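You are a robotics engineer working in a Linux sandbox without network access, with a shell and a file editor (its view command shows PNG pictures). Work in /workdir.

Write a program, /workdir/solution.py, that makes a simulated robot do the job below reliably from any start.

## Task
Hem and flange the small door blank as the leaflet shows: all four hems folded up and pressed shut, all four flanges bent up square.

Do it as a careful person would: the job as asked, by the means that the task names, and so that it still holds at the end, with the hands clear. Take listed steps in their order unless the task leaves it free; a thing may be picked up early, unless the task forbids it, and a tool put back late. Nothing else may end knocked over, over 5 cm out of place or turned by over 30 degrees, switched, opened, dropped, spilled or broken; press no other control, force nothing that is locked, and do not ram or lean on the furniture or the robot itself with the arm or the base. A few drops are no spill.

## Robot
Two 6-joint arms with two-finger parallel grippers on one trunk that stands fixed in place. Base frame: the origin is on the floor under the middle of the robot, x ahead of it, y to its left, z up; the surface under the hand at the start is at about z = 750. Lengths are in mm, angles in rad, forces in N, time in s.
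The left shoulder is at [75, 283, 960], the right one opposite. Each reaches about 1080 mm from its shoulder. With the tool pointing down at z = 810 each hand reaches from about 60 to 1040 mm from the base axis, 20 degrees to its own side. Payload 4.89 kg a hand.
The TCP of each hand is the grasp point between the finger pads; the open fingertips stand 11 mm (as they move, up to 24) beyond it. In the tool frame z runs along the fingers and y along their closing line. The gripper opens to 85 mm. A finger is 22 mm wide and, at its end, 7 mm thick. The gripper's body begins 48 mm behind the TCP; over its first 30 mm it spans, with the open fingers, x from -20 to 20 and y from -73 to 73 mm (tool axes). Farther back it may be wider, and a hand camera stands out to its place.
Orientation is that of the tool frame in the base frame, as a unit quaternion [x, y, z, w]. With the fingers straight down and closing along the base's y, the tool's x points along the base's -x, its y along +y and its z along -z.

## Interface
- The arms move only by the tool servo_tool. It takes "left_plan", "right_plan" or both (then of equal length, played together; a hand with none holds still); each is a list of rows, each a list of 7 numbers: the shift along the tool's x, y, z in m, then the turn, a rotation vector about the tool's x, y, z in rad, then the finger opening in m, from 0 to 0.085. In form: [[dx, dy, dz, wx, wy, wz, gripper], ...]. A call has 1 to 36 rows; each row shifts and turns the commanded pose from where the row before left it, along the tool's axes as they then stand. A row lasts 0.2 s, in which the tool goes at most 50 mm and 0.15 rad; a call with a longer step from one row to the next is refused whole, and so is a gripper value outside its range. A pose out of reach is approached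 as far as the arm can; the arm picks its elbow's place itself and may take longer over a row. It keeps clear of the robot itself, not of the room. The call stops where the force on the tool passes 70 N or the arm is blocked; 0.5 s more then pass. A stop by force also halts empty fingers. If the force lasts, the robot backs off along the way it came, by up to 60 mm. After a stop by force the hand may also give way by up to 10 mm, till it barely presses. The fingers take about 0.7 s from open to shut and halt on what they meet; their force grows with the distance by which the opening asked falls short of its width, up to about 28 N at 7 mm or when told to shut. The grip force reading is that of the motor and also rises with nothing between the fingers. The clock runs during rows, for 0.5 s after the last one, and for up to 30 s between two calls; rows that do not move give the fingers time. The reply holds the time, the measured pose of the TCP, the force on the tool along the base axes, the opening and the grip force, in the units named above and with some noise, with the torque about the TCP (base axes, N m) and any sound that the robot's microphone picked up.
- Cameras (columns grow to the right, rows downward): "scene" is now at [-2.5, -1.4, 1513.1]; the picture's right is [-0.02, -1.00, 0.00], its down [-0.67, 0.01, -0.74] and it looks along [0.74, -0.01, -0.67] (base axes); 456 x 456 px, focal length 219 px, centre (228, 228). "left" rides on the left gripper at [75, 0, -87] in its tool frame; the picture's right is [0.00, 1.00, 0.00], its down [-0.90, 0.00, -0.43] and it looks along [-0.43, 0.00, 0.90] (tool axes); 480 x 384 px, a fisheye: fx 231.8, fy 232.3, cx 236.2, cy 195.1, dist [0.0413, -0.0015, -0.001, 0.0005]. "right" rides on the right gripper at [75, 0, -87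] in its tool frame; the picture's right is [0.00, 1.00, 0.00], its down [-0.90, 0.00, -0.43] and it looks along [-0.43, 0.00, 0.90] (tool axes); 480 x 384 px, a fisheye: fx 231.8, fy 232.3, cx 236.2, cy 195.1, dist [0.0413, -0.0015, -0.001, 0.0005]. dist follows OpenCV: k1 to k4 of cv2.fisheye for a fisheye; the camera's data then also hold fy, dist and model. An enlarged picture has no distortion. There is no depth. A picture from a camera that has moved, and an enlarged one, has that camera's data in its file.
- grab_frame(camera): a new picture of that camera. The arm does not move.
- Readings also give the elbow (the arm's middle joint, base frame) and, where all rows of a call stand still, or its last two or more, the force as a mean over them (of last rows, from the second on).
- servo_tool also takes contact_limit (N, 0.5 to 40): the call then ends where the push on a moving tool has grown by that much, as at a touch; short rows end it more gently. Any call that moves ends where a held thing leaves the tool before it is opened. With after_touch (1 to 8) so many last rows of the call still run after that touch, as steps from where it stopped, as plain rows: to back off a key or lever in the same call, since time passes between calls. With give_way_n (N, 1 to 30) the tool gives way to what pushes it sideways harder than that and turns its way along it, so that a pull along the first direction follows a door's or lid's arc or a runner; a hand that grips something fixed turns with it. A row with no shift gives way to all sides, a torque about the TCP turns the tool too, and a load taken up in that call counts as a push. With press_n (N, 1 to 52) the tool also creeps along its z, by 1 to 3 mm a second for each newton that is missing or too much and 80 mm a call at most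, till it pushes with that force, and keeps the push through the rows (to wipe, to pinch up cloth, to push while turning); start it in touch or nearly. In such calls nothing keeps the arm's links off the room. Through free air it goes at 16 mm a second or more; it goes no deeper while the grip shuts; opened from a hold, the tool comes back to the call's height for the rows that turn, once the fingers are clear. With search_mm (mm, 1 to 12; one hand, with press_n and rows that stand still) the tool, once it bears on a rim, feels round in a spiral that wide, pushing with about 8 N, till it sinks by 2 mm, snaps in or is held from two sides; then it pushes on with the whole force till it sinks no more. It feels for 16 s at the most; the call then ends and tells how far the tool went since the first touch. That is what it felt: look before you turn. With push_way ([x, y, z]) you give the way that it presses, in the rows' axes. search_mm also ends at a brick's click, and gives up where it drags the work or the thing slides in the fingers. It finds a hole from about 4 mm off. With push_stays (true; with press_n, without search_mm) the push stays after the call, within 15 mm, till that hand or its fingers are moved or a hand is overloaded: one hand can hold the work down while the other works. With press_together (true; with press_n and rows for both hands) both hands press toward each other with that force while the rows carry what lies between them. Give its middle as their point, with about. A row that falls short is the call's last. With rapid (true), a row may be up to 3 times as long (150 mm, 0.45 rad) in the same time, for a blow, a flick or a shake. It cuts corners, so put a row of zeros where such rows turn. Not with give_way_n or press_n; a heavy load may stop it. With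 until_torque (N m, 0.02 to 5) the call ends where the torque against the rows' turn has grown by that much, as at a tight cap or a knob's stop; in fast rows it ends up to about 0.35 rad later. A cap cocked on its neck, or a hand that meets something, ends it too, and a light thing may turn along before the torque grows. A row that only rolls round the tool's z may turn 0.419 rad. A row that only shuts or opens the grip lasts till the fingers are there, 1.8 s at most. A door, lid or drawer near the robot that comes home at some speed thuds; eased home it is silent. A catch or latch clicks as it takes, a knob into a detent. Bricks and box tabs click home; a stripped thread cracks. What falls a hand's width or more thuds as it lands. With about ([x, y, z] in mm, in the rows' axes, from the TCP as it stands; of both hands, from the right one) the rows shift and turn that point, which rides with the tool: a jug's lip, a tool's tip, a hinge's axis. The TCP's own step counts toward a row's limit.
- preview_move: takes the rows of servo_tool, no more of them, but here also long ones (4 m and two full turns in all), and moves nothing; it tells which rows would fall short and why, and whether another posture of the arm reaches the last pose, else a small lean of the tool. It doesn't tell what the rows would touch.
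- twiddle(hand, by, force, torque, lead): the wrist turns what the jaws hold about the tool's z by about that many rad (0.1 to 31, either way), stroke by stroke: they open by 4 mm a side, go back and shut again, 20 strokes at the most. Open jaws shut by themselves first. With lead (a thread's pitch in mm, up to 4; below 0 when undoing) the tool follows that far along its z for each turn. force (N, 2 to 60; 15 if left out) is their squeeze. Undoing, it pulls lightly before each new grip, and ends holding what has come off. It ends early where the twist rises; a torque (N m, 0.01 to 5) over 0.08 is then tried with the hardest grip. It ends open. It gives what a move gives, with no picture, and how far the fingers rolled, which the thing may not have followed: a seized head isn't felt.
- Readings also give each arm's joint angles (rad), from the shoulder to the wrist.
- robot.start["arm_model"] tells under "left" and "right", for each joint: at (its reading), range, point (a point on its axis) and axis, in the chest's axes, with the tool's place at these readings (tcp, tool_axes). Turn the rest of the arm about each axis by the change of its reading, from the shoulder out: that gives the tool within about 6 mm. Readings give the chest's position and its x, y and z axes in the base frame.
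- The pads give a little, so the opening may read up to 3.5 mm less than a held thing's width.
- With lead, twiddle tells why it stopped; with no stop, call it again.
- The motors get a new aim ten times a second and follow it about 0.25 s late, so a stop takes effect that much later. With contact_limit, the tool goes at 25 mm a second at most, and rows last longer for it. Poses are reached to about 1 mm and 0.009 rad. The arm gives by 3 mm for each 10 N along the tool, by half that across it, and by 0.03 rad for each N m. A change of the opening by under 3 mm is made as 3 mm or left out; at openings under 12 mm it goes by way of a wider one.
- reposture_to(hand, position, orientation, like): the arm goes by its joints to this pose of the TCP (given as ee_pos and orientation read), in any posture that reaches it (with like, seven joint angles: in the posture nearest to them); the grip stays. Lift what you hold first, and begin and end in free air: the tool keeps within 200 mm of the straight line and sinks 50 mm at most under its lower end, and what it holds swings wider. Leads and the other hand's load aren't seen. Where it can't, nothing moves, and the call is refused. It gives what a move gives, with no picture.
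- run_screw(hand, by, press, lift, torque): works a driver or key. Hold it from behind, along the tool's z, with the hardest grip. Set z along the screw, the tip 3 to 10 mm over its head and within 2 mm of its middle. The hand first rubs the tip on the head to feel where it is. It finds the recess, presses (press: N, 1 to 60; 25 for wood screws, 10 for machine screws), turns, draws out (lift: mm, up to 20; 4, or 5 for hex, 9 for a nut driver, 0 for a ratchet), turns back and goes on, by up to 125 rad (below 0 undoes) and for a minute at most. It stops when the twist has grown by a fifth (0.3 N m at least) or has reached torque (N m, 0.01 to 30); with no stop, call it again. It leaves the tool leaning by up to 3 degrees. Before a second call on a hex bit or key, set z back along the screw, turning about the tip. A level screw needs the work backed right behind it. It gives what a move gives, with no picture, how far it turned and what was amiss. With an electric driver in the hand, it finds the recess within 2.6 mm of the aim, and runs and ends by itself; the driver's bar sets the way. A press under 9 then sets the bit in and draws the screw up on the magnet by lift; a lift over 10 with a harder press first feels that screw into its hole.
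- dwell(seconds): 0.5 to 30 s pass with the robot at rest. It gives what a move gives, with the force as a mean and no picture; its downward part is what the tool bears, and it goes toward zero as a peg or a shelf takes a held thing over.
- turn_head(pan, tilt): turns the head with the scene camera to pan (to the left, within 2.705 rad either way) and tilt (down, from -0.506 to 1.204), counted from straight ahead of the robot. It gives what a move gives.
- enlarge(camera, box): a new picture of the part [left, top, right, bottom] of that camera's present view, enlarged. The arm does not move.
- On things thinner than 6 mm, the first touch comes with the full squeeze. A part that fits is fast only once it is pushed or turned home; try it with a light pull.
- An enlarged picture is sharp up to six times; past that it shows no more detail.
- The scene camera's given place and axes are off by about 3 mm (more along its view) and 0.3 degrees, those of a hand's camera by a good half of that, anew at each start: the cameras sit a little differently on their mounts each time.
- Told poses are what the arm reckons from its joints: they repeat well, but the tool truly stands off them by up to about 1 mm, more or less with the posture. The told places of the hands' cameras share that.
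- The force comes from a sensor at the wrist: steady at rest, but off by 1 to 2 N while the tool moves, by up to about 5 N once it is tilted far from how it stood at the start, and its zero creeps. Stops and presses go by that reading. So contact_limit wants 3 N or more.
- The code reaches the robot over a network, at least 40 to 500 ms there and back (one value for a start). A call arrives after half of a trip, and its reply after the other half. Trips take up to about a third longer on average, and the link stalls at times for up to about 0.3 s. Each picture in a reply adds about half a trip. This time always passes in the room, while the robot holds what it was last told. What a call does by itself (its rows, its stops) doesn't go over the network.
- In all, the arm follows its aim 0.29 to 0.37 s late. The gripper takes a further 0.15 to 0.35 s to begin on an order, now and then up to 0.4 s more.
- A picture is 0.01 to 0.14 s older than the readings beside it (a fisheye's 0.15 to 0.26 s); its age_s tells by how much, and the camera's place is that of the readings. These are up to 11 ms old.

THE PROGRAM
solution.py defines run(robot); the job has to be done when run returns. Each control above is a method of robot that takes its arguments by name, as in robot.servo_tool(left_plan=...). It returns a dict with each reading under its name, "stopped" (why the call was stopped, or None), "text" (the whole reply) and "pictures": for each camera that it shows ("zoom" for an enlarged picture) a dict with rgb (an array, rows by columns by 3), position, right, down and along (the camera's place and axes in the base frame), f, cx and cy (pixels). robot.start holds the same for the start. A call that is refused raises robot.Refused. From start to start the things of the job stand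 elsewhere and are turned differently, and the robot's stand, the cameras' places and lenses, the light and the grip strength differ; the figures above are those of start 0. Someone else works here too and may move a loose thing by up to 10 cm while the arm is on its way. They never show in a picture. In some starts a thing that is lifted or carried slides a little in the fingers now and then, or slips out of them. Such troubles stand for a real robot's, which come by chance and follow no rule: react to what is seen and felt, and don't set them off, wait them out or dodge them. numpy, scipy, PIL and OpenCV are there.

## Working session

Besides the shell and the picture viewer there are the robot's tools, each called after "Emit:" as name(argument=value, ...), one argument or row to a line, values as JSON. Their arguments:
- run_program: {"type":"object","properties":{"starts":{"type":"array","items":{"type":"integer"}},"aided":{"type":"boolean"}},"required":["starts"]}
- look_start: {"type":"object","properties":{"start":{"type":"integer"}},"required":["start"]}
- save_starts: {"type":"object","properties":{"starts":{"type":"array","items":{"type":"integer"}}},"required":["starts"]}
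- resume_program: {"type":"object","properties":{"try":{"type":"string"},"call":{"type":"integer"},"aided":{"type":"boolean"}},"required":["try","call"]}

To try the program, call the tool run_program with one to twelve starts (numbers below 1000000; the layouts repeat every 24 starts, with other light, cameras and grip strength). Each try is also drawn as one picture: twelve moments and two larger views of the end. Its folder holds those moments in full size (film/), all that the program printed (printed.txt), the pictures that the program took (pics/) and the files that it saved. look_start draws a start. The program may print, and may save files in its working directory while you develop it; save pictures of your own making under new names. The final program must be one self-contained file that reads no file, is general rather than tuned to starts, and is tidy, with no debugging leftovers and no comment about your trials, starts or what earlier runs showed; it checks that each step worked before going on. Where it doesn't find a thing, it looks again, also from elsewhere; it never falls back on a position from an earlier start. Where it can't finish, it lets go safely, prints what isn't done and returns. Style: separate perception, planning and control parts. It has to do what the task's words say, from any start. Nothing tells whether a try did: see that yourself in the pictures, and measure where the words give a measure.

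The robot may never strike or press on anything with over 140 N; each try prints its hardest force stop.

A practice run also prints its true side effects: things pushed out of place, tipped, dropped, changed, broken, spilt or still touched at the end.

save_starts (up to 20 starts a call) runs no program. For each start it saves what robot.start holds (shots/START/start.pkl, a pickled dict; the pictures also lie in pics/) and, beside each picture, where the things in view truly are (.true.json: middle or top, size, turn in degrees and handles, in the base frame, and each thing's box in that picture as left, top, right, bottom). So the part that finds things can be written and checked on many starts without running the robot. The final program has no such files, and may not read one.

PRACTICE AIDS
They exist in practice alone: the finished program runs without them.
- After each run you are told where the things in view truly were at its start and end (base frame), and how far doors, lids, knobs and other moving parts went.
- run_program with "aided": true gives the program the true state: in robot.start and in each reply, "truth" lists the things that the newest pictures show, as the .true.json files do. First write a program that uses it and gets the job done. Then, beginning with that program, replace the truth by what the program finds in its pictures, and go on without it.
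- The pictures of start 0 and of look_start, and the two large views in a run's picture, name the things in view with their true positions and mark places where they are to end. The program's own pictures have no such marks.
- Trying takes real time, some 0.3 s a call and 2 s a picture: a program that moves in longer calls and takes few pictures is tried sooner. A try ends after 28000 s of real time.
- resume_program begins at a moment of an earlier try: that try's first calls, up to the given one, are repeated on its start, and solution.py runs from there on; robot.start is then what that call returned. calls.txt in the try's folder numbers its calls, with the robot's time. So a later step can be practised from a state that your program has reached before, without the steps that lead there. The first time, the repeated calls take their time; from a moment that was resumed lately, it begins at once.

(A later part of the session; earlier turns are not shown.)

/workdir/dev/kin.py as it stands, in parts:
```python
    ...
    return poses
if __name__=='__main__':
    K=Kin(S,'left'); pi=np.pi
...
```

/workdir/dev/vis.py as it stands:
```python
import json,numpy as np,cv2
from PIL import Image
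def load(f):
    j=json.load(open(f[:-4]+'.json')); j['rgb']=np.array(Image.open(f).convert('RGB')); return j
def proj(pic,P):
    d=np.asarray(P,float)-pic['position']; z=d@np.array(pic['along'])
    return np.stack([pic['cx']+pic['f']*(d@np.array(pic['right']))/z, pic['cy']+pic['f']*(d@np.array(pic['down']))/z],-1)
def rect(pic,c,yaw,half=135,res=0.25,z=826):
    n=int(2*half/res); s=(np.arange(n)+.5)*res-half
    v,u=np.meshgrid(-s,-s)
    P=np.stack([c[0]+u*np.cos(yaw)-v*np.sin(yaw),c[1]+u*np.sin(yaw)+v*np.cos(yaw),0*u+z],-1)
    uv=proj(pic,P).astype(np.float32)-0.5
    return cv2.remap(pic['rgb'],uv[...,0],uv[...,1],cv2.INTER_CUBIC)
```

```bash
cd /workdir; python - <<'E'
import json,glob,numpy as np
for s in range(12):
    T={}
    for f in glob.glob(f'shots/{s}/pics/*.true.json'):
        for t in json.load(open(f))['things']: T[t['name']]=t
    b=T.get('small door blank'); 
    print(s, b and (b['centre'],b['yaw']), [(n,t.get('centre'),t.get('size'),t.get('yaw'),t.get('foot_top_z')) for n,t in T.items() if 'door blank' not in n])
E
cat runs/011_start3/calls.txt | head -12; grep -v "^pre\|^shut\|^up\|^open\|^reseat" runs/011_start3/printed.txt | tail -22 | cut -c1-250
```

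```text
0 ([783.0, 99.0, 826.0], -90.0) []
1 ([753.0, 76.0, 826.0], -89.0) [('channel offcut', [753.0, 76.0, 787.0], [133.0, 160.0, 75.0], -89.0, [750.0, 825.0]), ('leaflet', [871.0, -354.0, 883.0], [420.0, 193.0, 265.0], -106.0, [750.0, 1015.0])]
2 ([740.0, 136.0, 826.0], -87.0) [('cotton rag', [795.0, 401.0, 765.0], None, None, None), ('channel offcut', [740.0, 136.0, 787.0], [133.0, 160.0, 75.0], -87.0, [750.0, 825.0])]
3 ([667.0, 98.0, 826.0], -88.0) [('channel offcut', [667.0, 98.0, 787.0], [133.0, 160.0, 75.0], -88.0, [750.0, 825.0]), ('cotton rag', [724.0, 363.0, 765.0], None, None, None), ('leaflet', [841.0, -294.0, 883.0], [420.0, 193.0, 265.0], -108.0, [750.0, 1015.0])]
4 ([728.0, -141.0, 826.0], -96.0) [('leaflet', [739.0, -598.0, 883.0], [420.0, 193.0, 265.0], -119.0, [750.0, 1015.0]), ('channel offcut', [728.0, -141.0, 787.0], [133.0, 160.0, 75.0], -96.0, [750.0, 825.0]), ('cotton rag', [820.0, 113.0, 765.0], None, None, None)]
5 ([729.0, -66.0, 826.0], -94.0) [('leaflet', [757.0, -405.0, 883.0], [420.0, 193.0, 265.0], -126.0, [750.0, 1015.0]), ('channel offcut', [729.0, -66.0, 787.0], [133.0, 160.0, 75.0], -94.0, [750.0, 825.0])]
6 ([646.0, -25.0, 826.0], -93.0) [('leaflet', [766.0, -361.0, 883.0], [420.0, 193.0, 265.0], -112.0, [750.0, 1015.0]), ('channel offcut', [646.0, -25.0, 787.0], [133.0, 160.0, 75.0], -93.0, [750.0, 825.0]), ('cotton rag', [724.0, 233.0, 765.0], None, None, None)]
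7 ([715.0, -137.0, 826.0], -97.0) [('leaflet', [749.0, -458.0, 883.0], [420.0, 193.0, 265.0], -123.0, [750.0, 1015.0]), ('channel offcut', [715.0, -137.0, 787.0], [133.0, 160.0, 75.0], -97.0, [750.0, 825.0]), ('cotton rag', [812.0, 115.0, 765.0], None, None, None)]
8 None []
9 ([762.0, 74.0, 826.0], -83.0) [('channel offcut', [762.0, 74.0, 787.0], [133.0, 160.0, 75.0], -83.0, [750.0, 825.0])]
10 ([655.0, -2.0, 826.0], -83.0) [('cotton rag', [691.0, 266.0, 765.0], None, None, None), ('channel offcut', [655.0, -2.0, 787.0], [133.0, 160.0, 75.0], -83.0, [750.0, 825.0]), ('leaflet', [818.0, -348.0, 883.0], [420.0, 193.0, 265.0], -109.0, [750.0, 1015.0])]
11 None [('cotton rag', [829.0, 416.0, 765.0], None, None, None)]
1 2.8 s servo_tool
2 4.0 s servo_tool
3 7.2 s servo_tool
4 7.6 s grab_frame
5 8.2 s enlarge
6 10.4 s servo_tool
7 12.4 s servo_tool
8 14.4 s servo_tool
9 16.5 s servo_tool
10 22.1 s servo_tool
11 24.2 s servo_tool
12 25.6 s servo_tool
      > {'right hem': 174.0, 'right flange': 88.5, 'small door blank': ([654.0, 94.0, 826.0], -178.0, 0), 'channel offcut': ([667.0, 98.0, 787.0], -88.0, 0), 'lock flange': -0.1, 'hinge flange': -0.1, 'lock hem': 174.0, 'hinge hem': 174.0, 'left hem'
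      > {'right hem': 174.0, 'right flange': 88.9, 'small door blank': ([654.0, 95.0, 826.0], -178.0, 0), 'channel offcut': ([667.0, 98.0, 787.0], -88.0, 0), 'hinge flange': -0.1, 'lock flange': -0.1, 'hinge hem': 174.0, 'lock hem': 174.0, 'left flan
turned t 302.8 p [721.1 100.1 856.6] dp [ 1.13 -0.    0.  ] dR [-0.01  0.32  0.18] F [0.4, 1.0, 1.2] T [-0.13, 0.04, 0.04] w 2.8 20.2
 LOOK [653.13  97.18 825.6 ] 92.5 {'right hem': 174.0, 'right flange': 89.2, 'left flange': 0.1, 'left hem': 174.0, 'hinge flange': -0.1, 'hinge hem': 174.0, 'lock hem': 174.0}
=== op 5 left 0
      > {'left hem': 174.0, 'left flange': 16.7, 'small door blank': ([660.0, 97.0, 826.0], 2.0, 1), 'channel offcut': ([667.0, 98.0, 787.0], -88.0, 0), 'hinge flange': -0.1, 'lock hem': 174.0, 'hinge hem': 174.0, 'right hem': 174.0, 'right flange': 
      > {'left hem': 174.0, 'left flange': 88.4, 'small door blank': ([652.0, 98.0, 826.0], 3.0, 0), 'channel offcut': ([667.0, 98.0, 787.0], -88.0, 0), 'hinge flange': -0.1, 'lock hem': 174.0, 'hinge hem': 174.0, 'right hem': 174.0, 'right flange': 
      > {'left hem': 174.0, 'left flange': 88.7, 'small door blank': ([652.0, 98.0, 826.0], 3.0, 0), 'channel offcut': ([667.0, 98.0, 787.0], -88.0, 0), 'hinge flange': -0.1, 'hinge hem': 174.0, 'lock hem': 174.0, 'right hem': 174.0, 'right flange': 
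turned t 340.8 p [671.   29.9 856.6] dp [ 0.99 -0.42  0.  ] dR [0.33 0.47 0.1 ] F [-0.2, 1.1, 3.2] T [-0.02, 0.08, -0.13] w 2.8 20.5
 LOOK [667.33  98.33 825.6 ] -177.6 {'right hem': 174.0, 'left hem': 174.0, 'right flange': 89.2, 'left flange': 89.0, 'hinge flange': -0.1, 'hinge hem': 174.0, 'lock hem': 174.0}
=== op 6 hinge 0
      > {'hinge hem': 174.0, 'hinge flange': 19.4, 'small door blank': ([673.0, 98.0, 826.0], 92.0, 1), 'channel offcut': ([667.0, 98.0, 787.0], -88.0, 0), 'left hem': 174.0, 'right hem': 174.0, 'left flange': 89.0, 'right flange': 89.2, 'lock hem': 
      > {'hinge hem': 174.0, 'hinge flange': 88.2, 'small door blank': ([666.0, 100.0, 826.0], 92.0, 0), 'channel offcut': ([667.0, 98.0, 787.0], -88.0, 0), 'left hem': 174.0, 'right hem': 174.0, 'left flange': 89.0, 'right flange': 89.2, 'lock hem':
      > {'hinge hem': 174.0, 'hinge flange': 88.6, 'small door blank': ([667.0, 99.0, 826.0], 92.0, 0), 'channel offcut': ([667.0, 98.0, 787.0], -88.0, 0), 'left hem': 174.0, 'right hem': 174.0, 'left flange': 89.0, 'right flange': 89.2, 'lock hem': 
turned t 383.1 p [747.7 102.  856.5] dp [-1.23  0.29 -0.1 ] dR [0.31 0.49 0.18] F [0.7, 2.1, 2.8] T [-0.16, 0.11, 0.06] w 2.8 21.0
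 LOOK [665.97  98.67 825.6 ] 2.8 {'left hem': 174.0, 'right hem': 174.0, 'hinge hem': 174.0, 'left flange': 89.0, 'right flange': 89.2, 'hinge flange': 89.1, 'lock hem': 174.0}
=== op 7 lock 0
      > {'lock hem': 174.0, 'lock flange': 17.9, 'small door blank': ([672.0, 99.0, 826.0], -87.0, 0), 'channel offcut': ([667.0, 98.0, 787.0], -88.0, 0), 'left hem': 174.0, 'left flange': 89.0, 'right hem': 174.0, 'right flange': 89.2, 'hinge hem': 
      > {'lock hem': 174.0, 'lock flange': 88.1, 'small door blank': ([665.0, 99.0, 826.0], -87.0, 0), 'channel offcut': ([667.0, 98.0, 787.0], -88.0, 0), 'left hem': 174.0, 'right hem': 174.0, 'left flange': 89.0, 'right flange': 89.2, 'hinge hem': 
      > {'lock hem': 174.0, 'lock flange': 88.6, 'small door blank': ([665.0, 98.0, 826.0], -87.0, 0), 'channel offcut': ([667.0, 98.0, 787.0], -88.0, 0), 'left hem': 174.0, 'right hem': 174.0, 'left flange': 89.0, 'right flange': 89.2, 'hinge hem': 
turned t 418.1 p [584.8  94.9 856.6] dp [-0.3   0.63  0.  ] dR [ 0.08  0.08 -0.03] F [0.0, 0.5, 0.7] T [0.04, -0.14, 0.0] w 2.8 20.3
 LOOK [667.25  98.75 825.6 ] 3.1 {'right hem': 174.0, 'left hem': 174.0, 'lock hem': 174.0, 'hinge hem': 174.0, 'right flange': 89.2, 'left flange': 89.0, 'lock flange': 88.8, 'hinge flange': 89.1}
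```

```bash
mkdir -p /workdir/src; cd /workdir/src; cat > a_model.py <<'E'
"""Hem and flange the small door blank.

The blank lies loose on a channel offcut. Each hem and flange is pinched where it
overhangs the channel and swung up about its fold line. The raised part then serves as a
handle to turn the blank, so that the next side faces the robot. Hems are leant over and
pressed shut on the channel. The order is the leaflet's: side hems, end hems, side
flanges, end flanges.

Lengths are in mm and angles in rad; places are in the base frame.
"""
from dataclasses import dataclass, field, replace

import cv2
import numpy as np
from scipy.ndimage import gaussian_filter1d
from scipy.optimize import least_squares
from scipy.spatial.transform import Rotation

DEG = np.pi / 180
QUARTER = np.pi / 2
UP = np.array([0.0, 0.0, 1.0])


def direction(azimuth):
    return np.array([np.cos(azimuth), np.sin(azimuth), 0.0])


def rotation(axis, angle):
    return Rotation.from_rotvec(np.asarray(axis, float) * angle).as_matrix()


def wrapped(angle):
    return (angle + np.pi) % (2 * np.pi) - np.pi


def level_distance(a, b):
    return float(np.hypot(a[0] - b[0], a[1] - b[1]))


# --------------------------------------------------------------------------------------
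# The work
# --------------------------------------------------------------------------------------

PANEL_HALF = np.array([82.0, 68.0, 82.0, 68.0])  # middle to fold line; odd sides are long
FLANGE_WIDTH, HEM_WIDTH = 28.0, 15.0
CHANNEL_HALF = (80.0, 66.5)
CHANNEL_HEIGHT = 75.0
BENCH_HEIGHT = 750.0
HALF_THICKNESS = 0.4
HEM_SHUT = 174 * DEG
HEM, FLANGE = "hem", "flange"


@dataclass
class Blank:
    """Place of the panel's upper face and the bends. Side k points along yaw + k quarters."""
    centre: np.ndarray
    yaw: float
    flange: np.ndarray = field(default_factory=lambda: np.zeros(4))
    hem: np.ndarray = field(default_factory=lambda: np.zeros(4))

    def azimuth(self, side):
        return self.yaw + side * QUARTER

    def bends(self, part):
        return self.hem if part == HEM else self.flange

    def hinge(self, side, part):
        """The middle of a fold line."""
        reach = PANEL_HALF[side] + (FLANGE_WIDTH if part == HEM else 0.0)
        return self.centre + direction(self.azimuth(side)) * reach - UP * HALF_THICKNESS

    def points(self, side, out, along):
        """Places of the points that lie `out` from and `along` a flange's fold when flat."""
        on_flange = np.minimum(out, FLANGE_WIDTH)
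        on_hem = out - on_flange
        first, second = self.flange[side], self.flange[side] + self.hem[side]
        reach = PANEL_HALF[side] + on_flange * np.cos(first) + on_hem * np.cos(second)
        height = on_flange * np.sin(first) + on_hem * np.sin(second)
        cos, sin = np.cos(self.azimuth(side)), np.sin(self.azimuth(side))
        return self.centre + np.stack(
            [reach * cos - along * sin, reach * sin + along * cos, height], axis=-1)


@dataclass
class Channel:
    centre: np.ndarray
    yaw: float

    def half_width(self, azimuth):
        return CHANNEL_HALF[round((azimuth - self.yaw) / QUARTER) % 2]

    def overhang(self, point, azimuth):
        """How far a point lies beyond the edge of the top that faces this way."""
        facing = self.yaw + round((azimuth - self.yaw) / QUARTER) * QUARTER
        return (point - self.centre) @ direction(facing) - self.half_width(facing)


E
cat > b_perception.py <<'E'
# --------------------------------------------------------------------------------------
# Perception
# --------------------------------------------------------------------------------------

class View:
    """A picture with its camera; `mount` corrects the told place (3 shifts, 3 turns)."""

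    def __init__(self, picture, mount=np.zeros(6)):
        self.picture = picture
        self.image = cv2.GaussianBlur(np.asarray(picture["rgb"], np.float32), (0, 0), 0.7)
        told = np.column_stack([picture["right"], picture["down"], picture["along"]])
        self.told_axes = Rotation.from_matrix(told).as_matrix()
        self.set_mount(mount)

    def set_mount(self, mount):
        self.position = np.asarray(self.picture["position"]) + self.told_axes @ mount[:3]
        self.axes = self.told_axes @ Rotation.from_rotvec(mount[3:]).as_matrix()

    def project(self, points):
        picture = self.picture
        local = (points - self.position) @ self.axes
        if picture.get("model") == "fisheye":
            radius = np.hypot(local[..., 0], local[..., 1]) + 1e-9
            angle = np.arctan2(radius, local[..., 2])
            scale = angle * np.polyval([*picture["dist"][::-1], 1.0], angle ** 2) / radius
        else:
            scale = 1 / np.maximum(local[..., 2], 1e-3)
        focal = np.array([picture["f"], picture.get("fy", picture["f"])])
        return local[..., :2] * scale[..., None] * focal + [picture["cx"], picture["cy"]]

    def shows(self, pixels, margin=3):
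        size = np.array(self.image.shape[1::-1])
        return np.all((pixels > margin) & (pixels < size - margin), axis=-1)

    def sample(self, pixels):
        grid = np.clip(pixels - 0.5, -1, 4000).astype(np.float32)
        return cv2.remap(self.image, grid[..., 0], grid[..., 1], cv2.INTER_CUBIC,
                         borderMode=cv2.BORDER_REPLICATE)

    def onto_plane(self, points, height):
        """Where points seem to lie on a level plane."""
        rays = points - self.position
        return self.position + rays * ((height - self.position[2]) / rays[..., 2:])


class Edges:
    """The edges and fold lines of the blank that can be told from its bends, in short pieces."""

    def __init__(self, blank, piece=14.0):
        pieces = []
        for side in range(4):
            for start, end in self.lines(blank, side):
                start, end = np.array(start), np.array(end)
                count = max(1, round(np.linalg.norm(end - start) / piece))
                cuts = start + np.outer(np.linspace(0, 1, count + 1), end - start)
                pieces += [(side, side, a[0], b[0], a[1], b[1]) for a, b in zip(cuts, cuts[1:])]
        table = np.array(pieces).reshape(-1, 3, 2)
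        self.side, self.out, self.along = table[:, 0].astype(int), table[:, 1], table[:, 2]

    @staticmethod
    def lines(blank, side):
        root = PANEL_HALF[(side + 1) % 4] - 1.5
        shoulder, rim, tip = root - 8.0, root - 20.7, FLANGE_WIDTH + HEM_WIDTH
        flat = blank.flange[side] == 0
        lines = [((0, -root), (0, root))] if flat else []
        if flat or blank.flange[side] > 80 * DEG:
            lines.append(((FLANGE_WIDTH, -shoulder), (FLANGE_WIDTH, shoulder)))
            for sign in (-1, 1):
                lines.append(((2, sign * root), (20, sign * root)))
                lines.append(((20, sign * root), (FLANGE_WIDTH, sign * shoulder)))
        if flat and blank.hem[side] in (0, HEM_SHUT):
            lines.append(((tip, -rim), (tip, rim)))
            for sign in (-1, 1):
                lines.append(((FLANGE_WIDTH, sign * shoulder), (tip, sign * rim)))
        return lines

    def ends(self, blank):
        return blank.points(self.side, self.out, self.along)


def search_blank(view, guess, radius, yaw_range, cell=1.5):
    """The place near a guess where the blank's edges agree best with the picture's.

    The sheet mirrors its surroundings, so only the directions of edges are compared.
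    Returns the blank and the agreement, from 0 to 1.
    """
    height = guess.centre[2]
    edges = Edges(guess, piece=cell)
    yaws = guess.yaw + np.arange(-yaw_range, yaw_range + 1e-6, min(yaw_range, cell * DEG))
    outlines = [view.onto_plane(edges.ends(replace(guess, yaw=yaw)), height) for yaw in yaws]
    outlines = (np.array(outlines) - guess.centre)[..., :2] / cell
    half, slack = int(np.abs(outlines).max()) + 2, int(radius / cell)

    steps = np.arange(-half - slack, half + slack + 1) * cell
    plane = np.dstack(np.broadcast_arrays(steps[None], steps[:, None], 0.0)) + guess.centre
    pixels = view.project(plane)
    flat, seen = view.sample(pixels), view.shows(pixels)
    if not seen.any():
        return guess, 0.0
    dx, dy = cv2.Sobel(flat, cv2.CV_32F, 1, 0), cv2.Sobel(flat, cv2.CV_32F, 0, 1)
    tensor = np.dstack([(dx * dx - dy * dy).sum(2), (2 * dx * dy).sum(2), (dx * dx + dy * dy).sum(2)])
    floor = 3 * np.median(tensor[..., 2][seen]) + 1.0
    tensor = tensor * (seen / (tensor[..., 2] + floor))[..., None].astype(np.float32)
    grain = cv2.GaussianBlur(np.ascontiguousarray(tensor[..., :2]), (0, 0), 0.6)

    best, best_score = guess, 0.0
    for yaw, outline in zip(yaws, outlines):
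        tangent = (outline[:, 1] - outline[:, 0]) @ [1, 1j]
        doubled = -(tangent / np.abs(tangent)) ** 2 / len(tangent)
        column, row = (np.round(outline.mean(1)).astype(int) + half).T
        template = np.zeros((2 * half + 1, 2 * half + 1, 2), np.float32)
        np.add.at(template, (row, column), np.column_stack([doubled.real, doubled.imag]))
        _, score, _, spot = cv2.minMaxLoc(cv2.matchTemplate(grain, template, cv2.TM_CCORR))
        if score > best_score:
            shift = np.append((np.array(spot) - slack) * cell, 0.0)
            best, best_score = replace(guess, centre=guess.centre + shift, yaw=yaw), score
    return best, best_score


def edge_profiles(view, ends, offsets):
    """Contrast across each piece of edge at these offsets in pixels; also middles and normals."""
    pixels = view.project(ends)
    tangent = pixels[:, 1] - pixels[:, 0]
    normal = tangent[:, ::-1] * [-1, 1] / (np.linalg.norm(tangent, axis=1, keepdims=True) + 1e-9)
    spots = pixels[:, :1] + np.linspace(0.12, 0.88, 8)[:, None] * tangent[:, None]
    strips = spots[:, :, None] + offsets[:, None] * normal[:, None, None]
    colours = view.sample(strips.reshape(-1, len(offsets), 2)).reshape(*strips.shape[:3], 3)
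    slope = np.gradient(gaussian_filter1d(colours, 1.0, axis=1), offsets, axis=2)
    contrast = np.linalg.norm(slope, axis=3).mean(1)
    contrast = gaussian_filter1d(contrast, 0.8 / (offsets[1] - offsets[0]), axis=1)
    return contrast * view.shows(pixels).all(1)[:, None], pixels.mean(1), normal


def find_edges(view, ends, reach):
    """For each piece the nearby edge in the picture: a pixel on it, its normal and a weight."""
    offsets = np.arange(-reach - 1.0, reach + 1.01, 0.25)
    contrast, middle, normal = edge_profiles(view, ends, offsets)
    peaks = (contrast > np.roll(contrast, 1, 1)) & (contrast > np.roll(contrast, -1, 1))
    merit = contrast * peaks * (np.abs(offsets) <= reach) * np.exp(-(offsets / reach) ** 2)
    chosen = merit.argmax(1)
    strength = (contrast * (merit > 0))[np.arange(len(chosen)), chosen]
    weight = np.clip((strength - 3.0) / 8.0, 0.0, 1.0)
    return middle + normal * offsets[chosen, None], normal, weight


def fit_blank(views, blank, mount, free_height=False, free_mount=False):
    """Refine the blank's place on its edges, if asked with its height and the camera's mount.

    Returns the blank, the mount and the share of its edges that lie on edges of the pictures.
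    """
    edges = Edges(blank)
    origin = np.concatenate([blank.centre, [blank.yaw], mount])
    spread = np.array([20, 20, 20 * free_height, 0.2, *np.repeat([3.0, 0.004], 3) * free_mount])
    free = spread > 0

    def apply(change):
        values = origin.copy()
        values[free] += change * spread[free]
        for view in views:
            view.set_mount(values[4:])
        return replace(blank, centre=values[:3], yaw=values[3]), values[4:]

    def misses(change, found):
        ends = edges.ends(apply(change)[0])
        return np.concatenate([((view.project(ends).mean(1) - spot) * normal).sum(1)
                               for view, (spot, normal, _) in zip(views, found)])

    change = np.zeros(free.sum())
    for reach in (6.0, 3.5, 2.5):
        ends = edges.ends(apply(change)[0])
        found = [find_edges(view, ends, reach) for view in views]
        weight = np.concatenate([each[2] for each in found])
        change = least_squares(lambda x: np.append(misses(x, found) * weight, 0.5 * x), change,
                               loss="cauchy", f_scale=reach / 4).x
    share = np.mean((np.abs(misses(change, found)) < 1.2) & (weight > 0.2))
    return (*apply(change), share)


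E
cat > ../dev/t1.py <<'E'
import sys,glob,time,json,re
exec(open('/workdir/src/a_model.py').read()+open('/workdir/src/b_perception.py').read())
from vis import load
from PIL import Image
np.set_printoptions(precision=2,suppress=True,linewidth=200)
def draw(view,b,sc=2):
    im=cv2.resize(np.array(view.picture['rgb']),None,fx=sc,fy=sc,interpolation=cv2.INTER_CUBIC)
    for a in view.project(Edges(b,5).ends(b)).mean(1)*sc-0.5: cv2.circle(im,(int(a[0]*8),int(a[1]*8)),8,(255,0,0),-1,cv2.LINE_AA,3)
    return im
if __name__=='__main__':
  for s in (0,1,2,4,5,6,7,8,9,10,11):
    v=View(load(glob.glob(f'/workdir/runs/012_start{s}/pics/*zoom.png')[0])); t=time.time()
    b,sc=search_blank(v,Blank(np.array([720,0,826.]),0),330,90*DEG,2.5); t=time.time()-t
    b2,m,sh=fit_blank([v],b,np.zeros(6))
    print(s,b.centre,round(b.yaw/DEG,1),round(sc,2),b2.centre,round(b2.yaw/DEG,1),round(sh,2),round(t,1))
  Y=[(667,98.25,2.4),(638.25,98,-87.6),(651,97,-88.1),(666,133.5,1.8),(667.5,95,2.1),(623.75,99,-177.9),(671,96.75,-178.2),(649.75,146,-88.2),(655,94.25,-87.9),(653.1,97.2,92.5),(667.3,98.3,-177.6),(666,98.7,2.8),(667.25,98.75,3.1)]
  ev=[None,('h',1,128),('h',1,174),('h',3,128),('h',3,174),('h',2,128),('h',2,174),('h',0,128),('h',0,174),('f',3,89),('f',1,89),('f',0,89),('f',2,89)]
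  B=Blank(np.zeros(3),0); mount=np.zeros(6)
  for i,(f,y,e) in enumerate(zip(sorted(glob.glob('/workdir/runs/011_start3/pics/*zoom.png')),Y,ev)):
    if e: (B.hem if e[0]=='h' else B.flange)[e[1]]=e[2]*DEG
    g=replace(B,centre=np.array([y[0]+20,y[1]-30,826.]),yaw=(y[2]+11)*DEG)
    v=View(load(f),mount); t=time.time(); b,sc=search_blank(v,g,110,30*DEG); t=time.time()-t
    b2,mount,sh=fit_blank([v],b,mount,free_mount=i==0)
    print(i,b.centre[:2]-y[:2],round(b.yaw/DEG-y[2],1),round(sc,2),'|',b2.centre[:2]-y[:2],round(b2.yaw/DEG-y[2],1),round(sh,2),round(t,1),mount if i==0 else '')
    Image.fromarray(draw(v,b2)[:760,100:860]).save(f'/tmp/f{i:02d}.png')
E
cd ../dev; python t1.py
```

```text
0 [792.5 105.  826. ] -0.0 0.25 [791.88 104.56 826.  ] 0.5 0.73 1.0
1 [752.5  77.5 826. ] -0.0 0.32 [753.22  77.86 826.  ] 0.7 0.79 0.9
2 [ 777.5 -275.   826. ] -20.0 0.24 [ 776.45 -274.78  826.  ] -18.8 0.38 1.0
4 [ 727.5 -140.   826. ] -5.0 0.31 [ 729.47 -139.4   826.  ] -5.5 0.76 1.0
5 [727.5 -60.  826. ] -2.5 0.32 [728.34 -59.99 826.  ] -3.2 0.81 1.0
6 [635. -20. 826.] -2.5 0.31 [635.36 -21.   826.  ] -2.4 0.93 1.0
7 [ 710. -140.  826.] -7.5 0.33 [ 712.54 -138.77  826.  ] -6.7 0.85 1.0
8 [ 875. -245.  826.] -22.5 0.23 [ 874.51 -244.78  826.  ] -20.8 0.34 1.0
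9 [757.5  77.5 826. ] 7.5 0.26 [758.38  76.5  826.  ] 6.9 0.75 1.0
10 [652.5   2.5 826. ] 7.5 0.35 [654.94   0.8  826.  ] 6.6 0.89 1.1
11 [790.  157.5 826. ] 2.5 0.32 [789.85 157.12 826.  ] 3.2 0.83 0.9
0 [2.  1.5] -1.0 0.55 | [ 2.18 -0.07] -0.4 0.97 0.3 [ 0.03 -1.57  3.47 -0.   -0.   -0.  ]
1 [2.  1.5] 0.5 0.56 | [2.03 0.34] -0.2 0.9 0.5 
2 [0.5 0. ] 0.5 0.61 | [1.24 0.24] -0.0 0.99 0.5 
3 [2. 0.] 0.5 0.56 | [ 1.97 -0.27] -0.1 0.88 0.5 
4 [2. 0.] -1.0 0.57 | [ 1.94 -0.05] -0.4 0.93 0.5 
5 [0.5 0. ] -1.0 0.54 | [ 1.31 -0.01] -0.4 0.87 0.5 
6 [0.5 0. ] 0.5 0.58 | [ 1.51 -0.24] -0.2 0.93 0.3 
7 [2. 0.] 0.5 0.54 | [ 1.88 -0.04] -0.2 0.87 0.3 
8 [2. 0.] -1.0 0.55 | [1.72 0.12] -0.2 0.92 0.3 
9 [2. 0.] 0.5 0.5 | [ 2.08 -0.08] -0.2 0.84 0.3 
10 [2. 3.] 0.5 0.52 | [2.1  0.39] -0.1 0.92 0.3 
11 [0.5 3. ] 0.5 0.52 | [1.94 0.17] -0.1 0.94 0.3 
12 [-1.  3.] -1.0 0.62 | [ 1.5  -0.15] -0.1 0.81 0.4 
```

```bash
cd /workdir/src; python - <<'E'
s=open('b_perception.py').read()
a=s.index('def search_blank'); b=s.index('def edge_profiles')
new='''def edge_directions(view, centre, steps):
    """Doubled angles of the picture's edges, as vectors, on a level grid about a centre."""
    pixels = view.project(np.dstack(np.broadcast_arrays(steps[None], steps[:, None], 0.0)) + centre)
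    flat, seen = view.sample(pixels), view.shows(pixels)
    dx, dy = cv2.Sobel(flat, cv2.CV_32F, 1, 0), cv2.Sobel(flat, cv2.CV_32F, 0, 1)
    energy = (dx * dx + dy * dy).sum(2)
    grain = 3 * np.median(energy[seen]) + 1.0 if seen.any() else 1.0
    doubled = np.dstack([(dx * dx - dy * dy).sum(2), (2 * dx * dy).sum(2)])
    doubled = doubled * (seen / (energy + grain))[..., None]
    return cv2.GaussianBlur(doubled.astype(np.float32), (0, 0), 0.6)


def likely_places(view, guess, radius, yaw_range, cell, count):
    """The places near a guess where the blank's edges agree best with the picture's.

    The sheet mirrors its surroundings, so only the directions of edges are compared.
    """
    edges = Edges(guess, piece=cell)
    yaws = guess.yaw + np.linspace(-yaw_range, yaw_range, 2 * round(yaw_range / DEG / cell) + 1)
    outlines = [view.onto_plane(edges.ends(replace(guess, yaw=yaw)), guess.centre[2]) for yaw in yaws]
    outlines = (np.array(outlines) - guess.centre)[..., :2] / cell
    half, slack = int(np.abs(outlines).max()) + 2, int(radius / cell)
    directions = edge_directions(view, guess.centre, np.arange(-half - slack, half + slack + 1) * cell)

    scores = []
    for outline in outlines:
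        tangent = (outline[:, 1] - outline[:, 0]) @ [1, 1j]
        doubled = -(tangent / np.abs(tangent)) ** 2
        column, row = (np.round(outline.mean(1)).astype(int) + half).T
        template = np.zeros((2 * half + 1, 2 * half + 1, 2), np.float32)
        np.add.at(template, (row, column), np.column_stack([doubled.real, doubled.imag]))
        scores.append(cv2.matchTemplate(directions, template, cv2.TM_CCORR))
    best, best_yaw = np.max(scores, axis=0), yaws[np.argmax(scores, axis=0)]

    places = []
    for _ in range(count):
        spot = cv2.minMaxLoc(best)[3]
        shift = np.append((np.array(spot) - slack) * cell, 0.0)
        places.append(replace(guess, centre=guess.centre + shift, yaw=best_yaw[spot[::-1]]))
        cv2.circle(best, spot, round(8 / cell), -1e9, -1)
    return places


'''
s=s[:a]+new+s[b:]
s+='''def detect_blank(view, guess, mount, radius, yaw_range, cell=1.5, count=3, free_height=False):
    """The best-fitting blank near a guess, and the share of its edges that were seen."""
    fits = [fit_blank([view], place, mount, free_height)
            for place in likely_places(view, guess, radius, yaw_range, cell, count)]
    blank, _, share = max(fits, key=lambda fit: fit[2])
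    return blank, share


'''
open('b_perception.py','w').write(s)
E
cat > ../dev/t2.py <<'E'
from t1 import *
for s in (0,1,2,4,5,6,7,8,9,10,11):
    v=View(load(glob.glob(f'/workdir/runs/012_start{s}/pics/*zoom.png')[0])); t=time.time()
    P=likely_places(v,Blank(np.array([720,0,826.]),0),330,90*DEG,2.0,12)
    F=[fit_blank([v],b,np.zeros(6)) for b in P]; t=time.time()-t
    i=np.argmax([f[2] for f in F])
    print(s,i,F[i][0].centre,round(F[i][0].yaw/DEG,1),np.array([f[2] for f in F]),round(t,1))
E
cd ../dev; python t2.py
```

```text
0 0 [791.9  104.55 826.  ] 0.5 [0.73 0.38 0.37 0.37 0.35 0.43 0.41 0.36 0.38 0.34 0.38 0.32] 1.7
1 0 [753.19  77.85 826.  ] 0.7 [0.79 0.54 0.34 0.29 0.35 0.34 0.35 0.54 0.32 0.79 0.32 0.35] 1.6
2 0 [739.68 140.45 826.  ] 3.2 [0.77 0.37 0.33 0.38 0.38 0.35 0.32 0.32 0.38 0.4  0.36 0.36] 1.7
4 0 [ 729.48 -139.41  826.  ] -5.5 [0.76 0.52 0.49 0.42 0.43 0.5  0.76 0.34 0.5  0.52 0.41 0.41] 1.5
5 0 [728.34 -59.98 826.  ] -3.2 [0.81 0.8  0.56 0.81 0.47 0.57 0.39 0.33 0.26 0.33 0.81 0.54] 1.6
6 0 [635.37 -21.   826.  ] -2.4 [0.93 0.6  0.64 0.62 0.57 0.28 0.42 0.3  0.49 0.4  0.38 0.34] 1.7
7 0 [ 712.53 -138.78  826.  ] -6.7 [0.84 0.57 0.6  0.6  0.56 0.52 0.55 0.5  0.45 0.56 0.54 0.39] 2.5
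8 0 [785.47 167.33 826.  ] 3.5 [0.88 0.37 0.39 0.45 0.4  0.35 0.47 0.39 0.37 0.44 0.4  0.36] 2.2
9 0 [758.36  76.49 826.  ] 6.9 [0.75 0.45 0.42 0.39 0.39 0.47 0.34 0.36 0.38 0.39 0.35 0.44] 1.6
10 0 [654.95   0.81 826.  ] 6.6 [0.89 0.61 0.6  0.61 0.67 0.58 0.59 0.58 0.62 0.56 0.5  0.59] 1.6
11 0 [789.86 157.14 826.  ] 3.2 [0.82 0.57 0.41 0.45 0.4  0.54 0.39 0.43 0.34 0.38 0.4  0.57] 1.5
```

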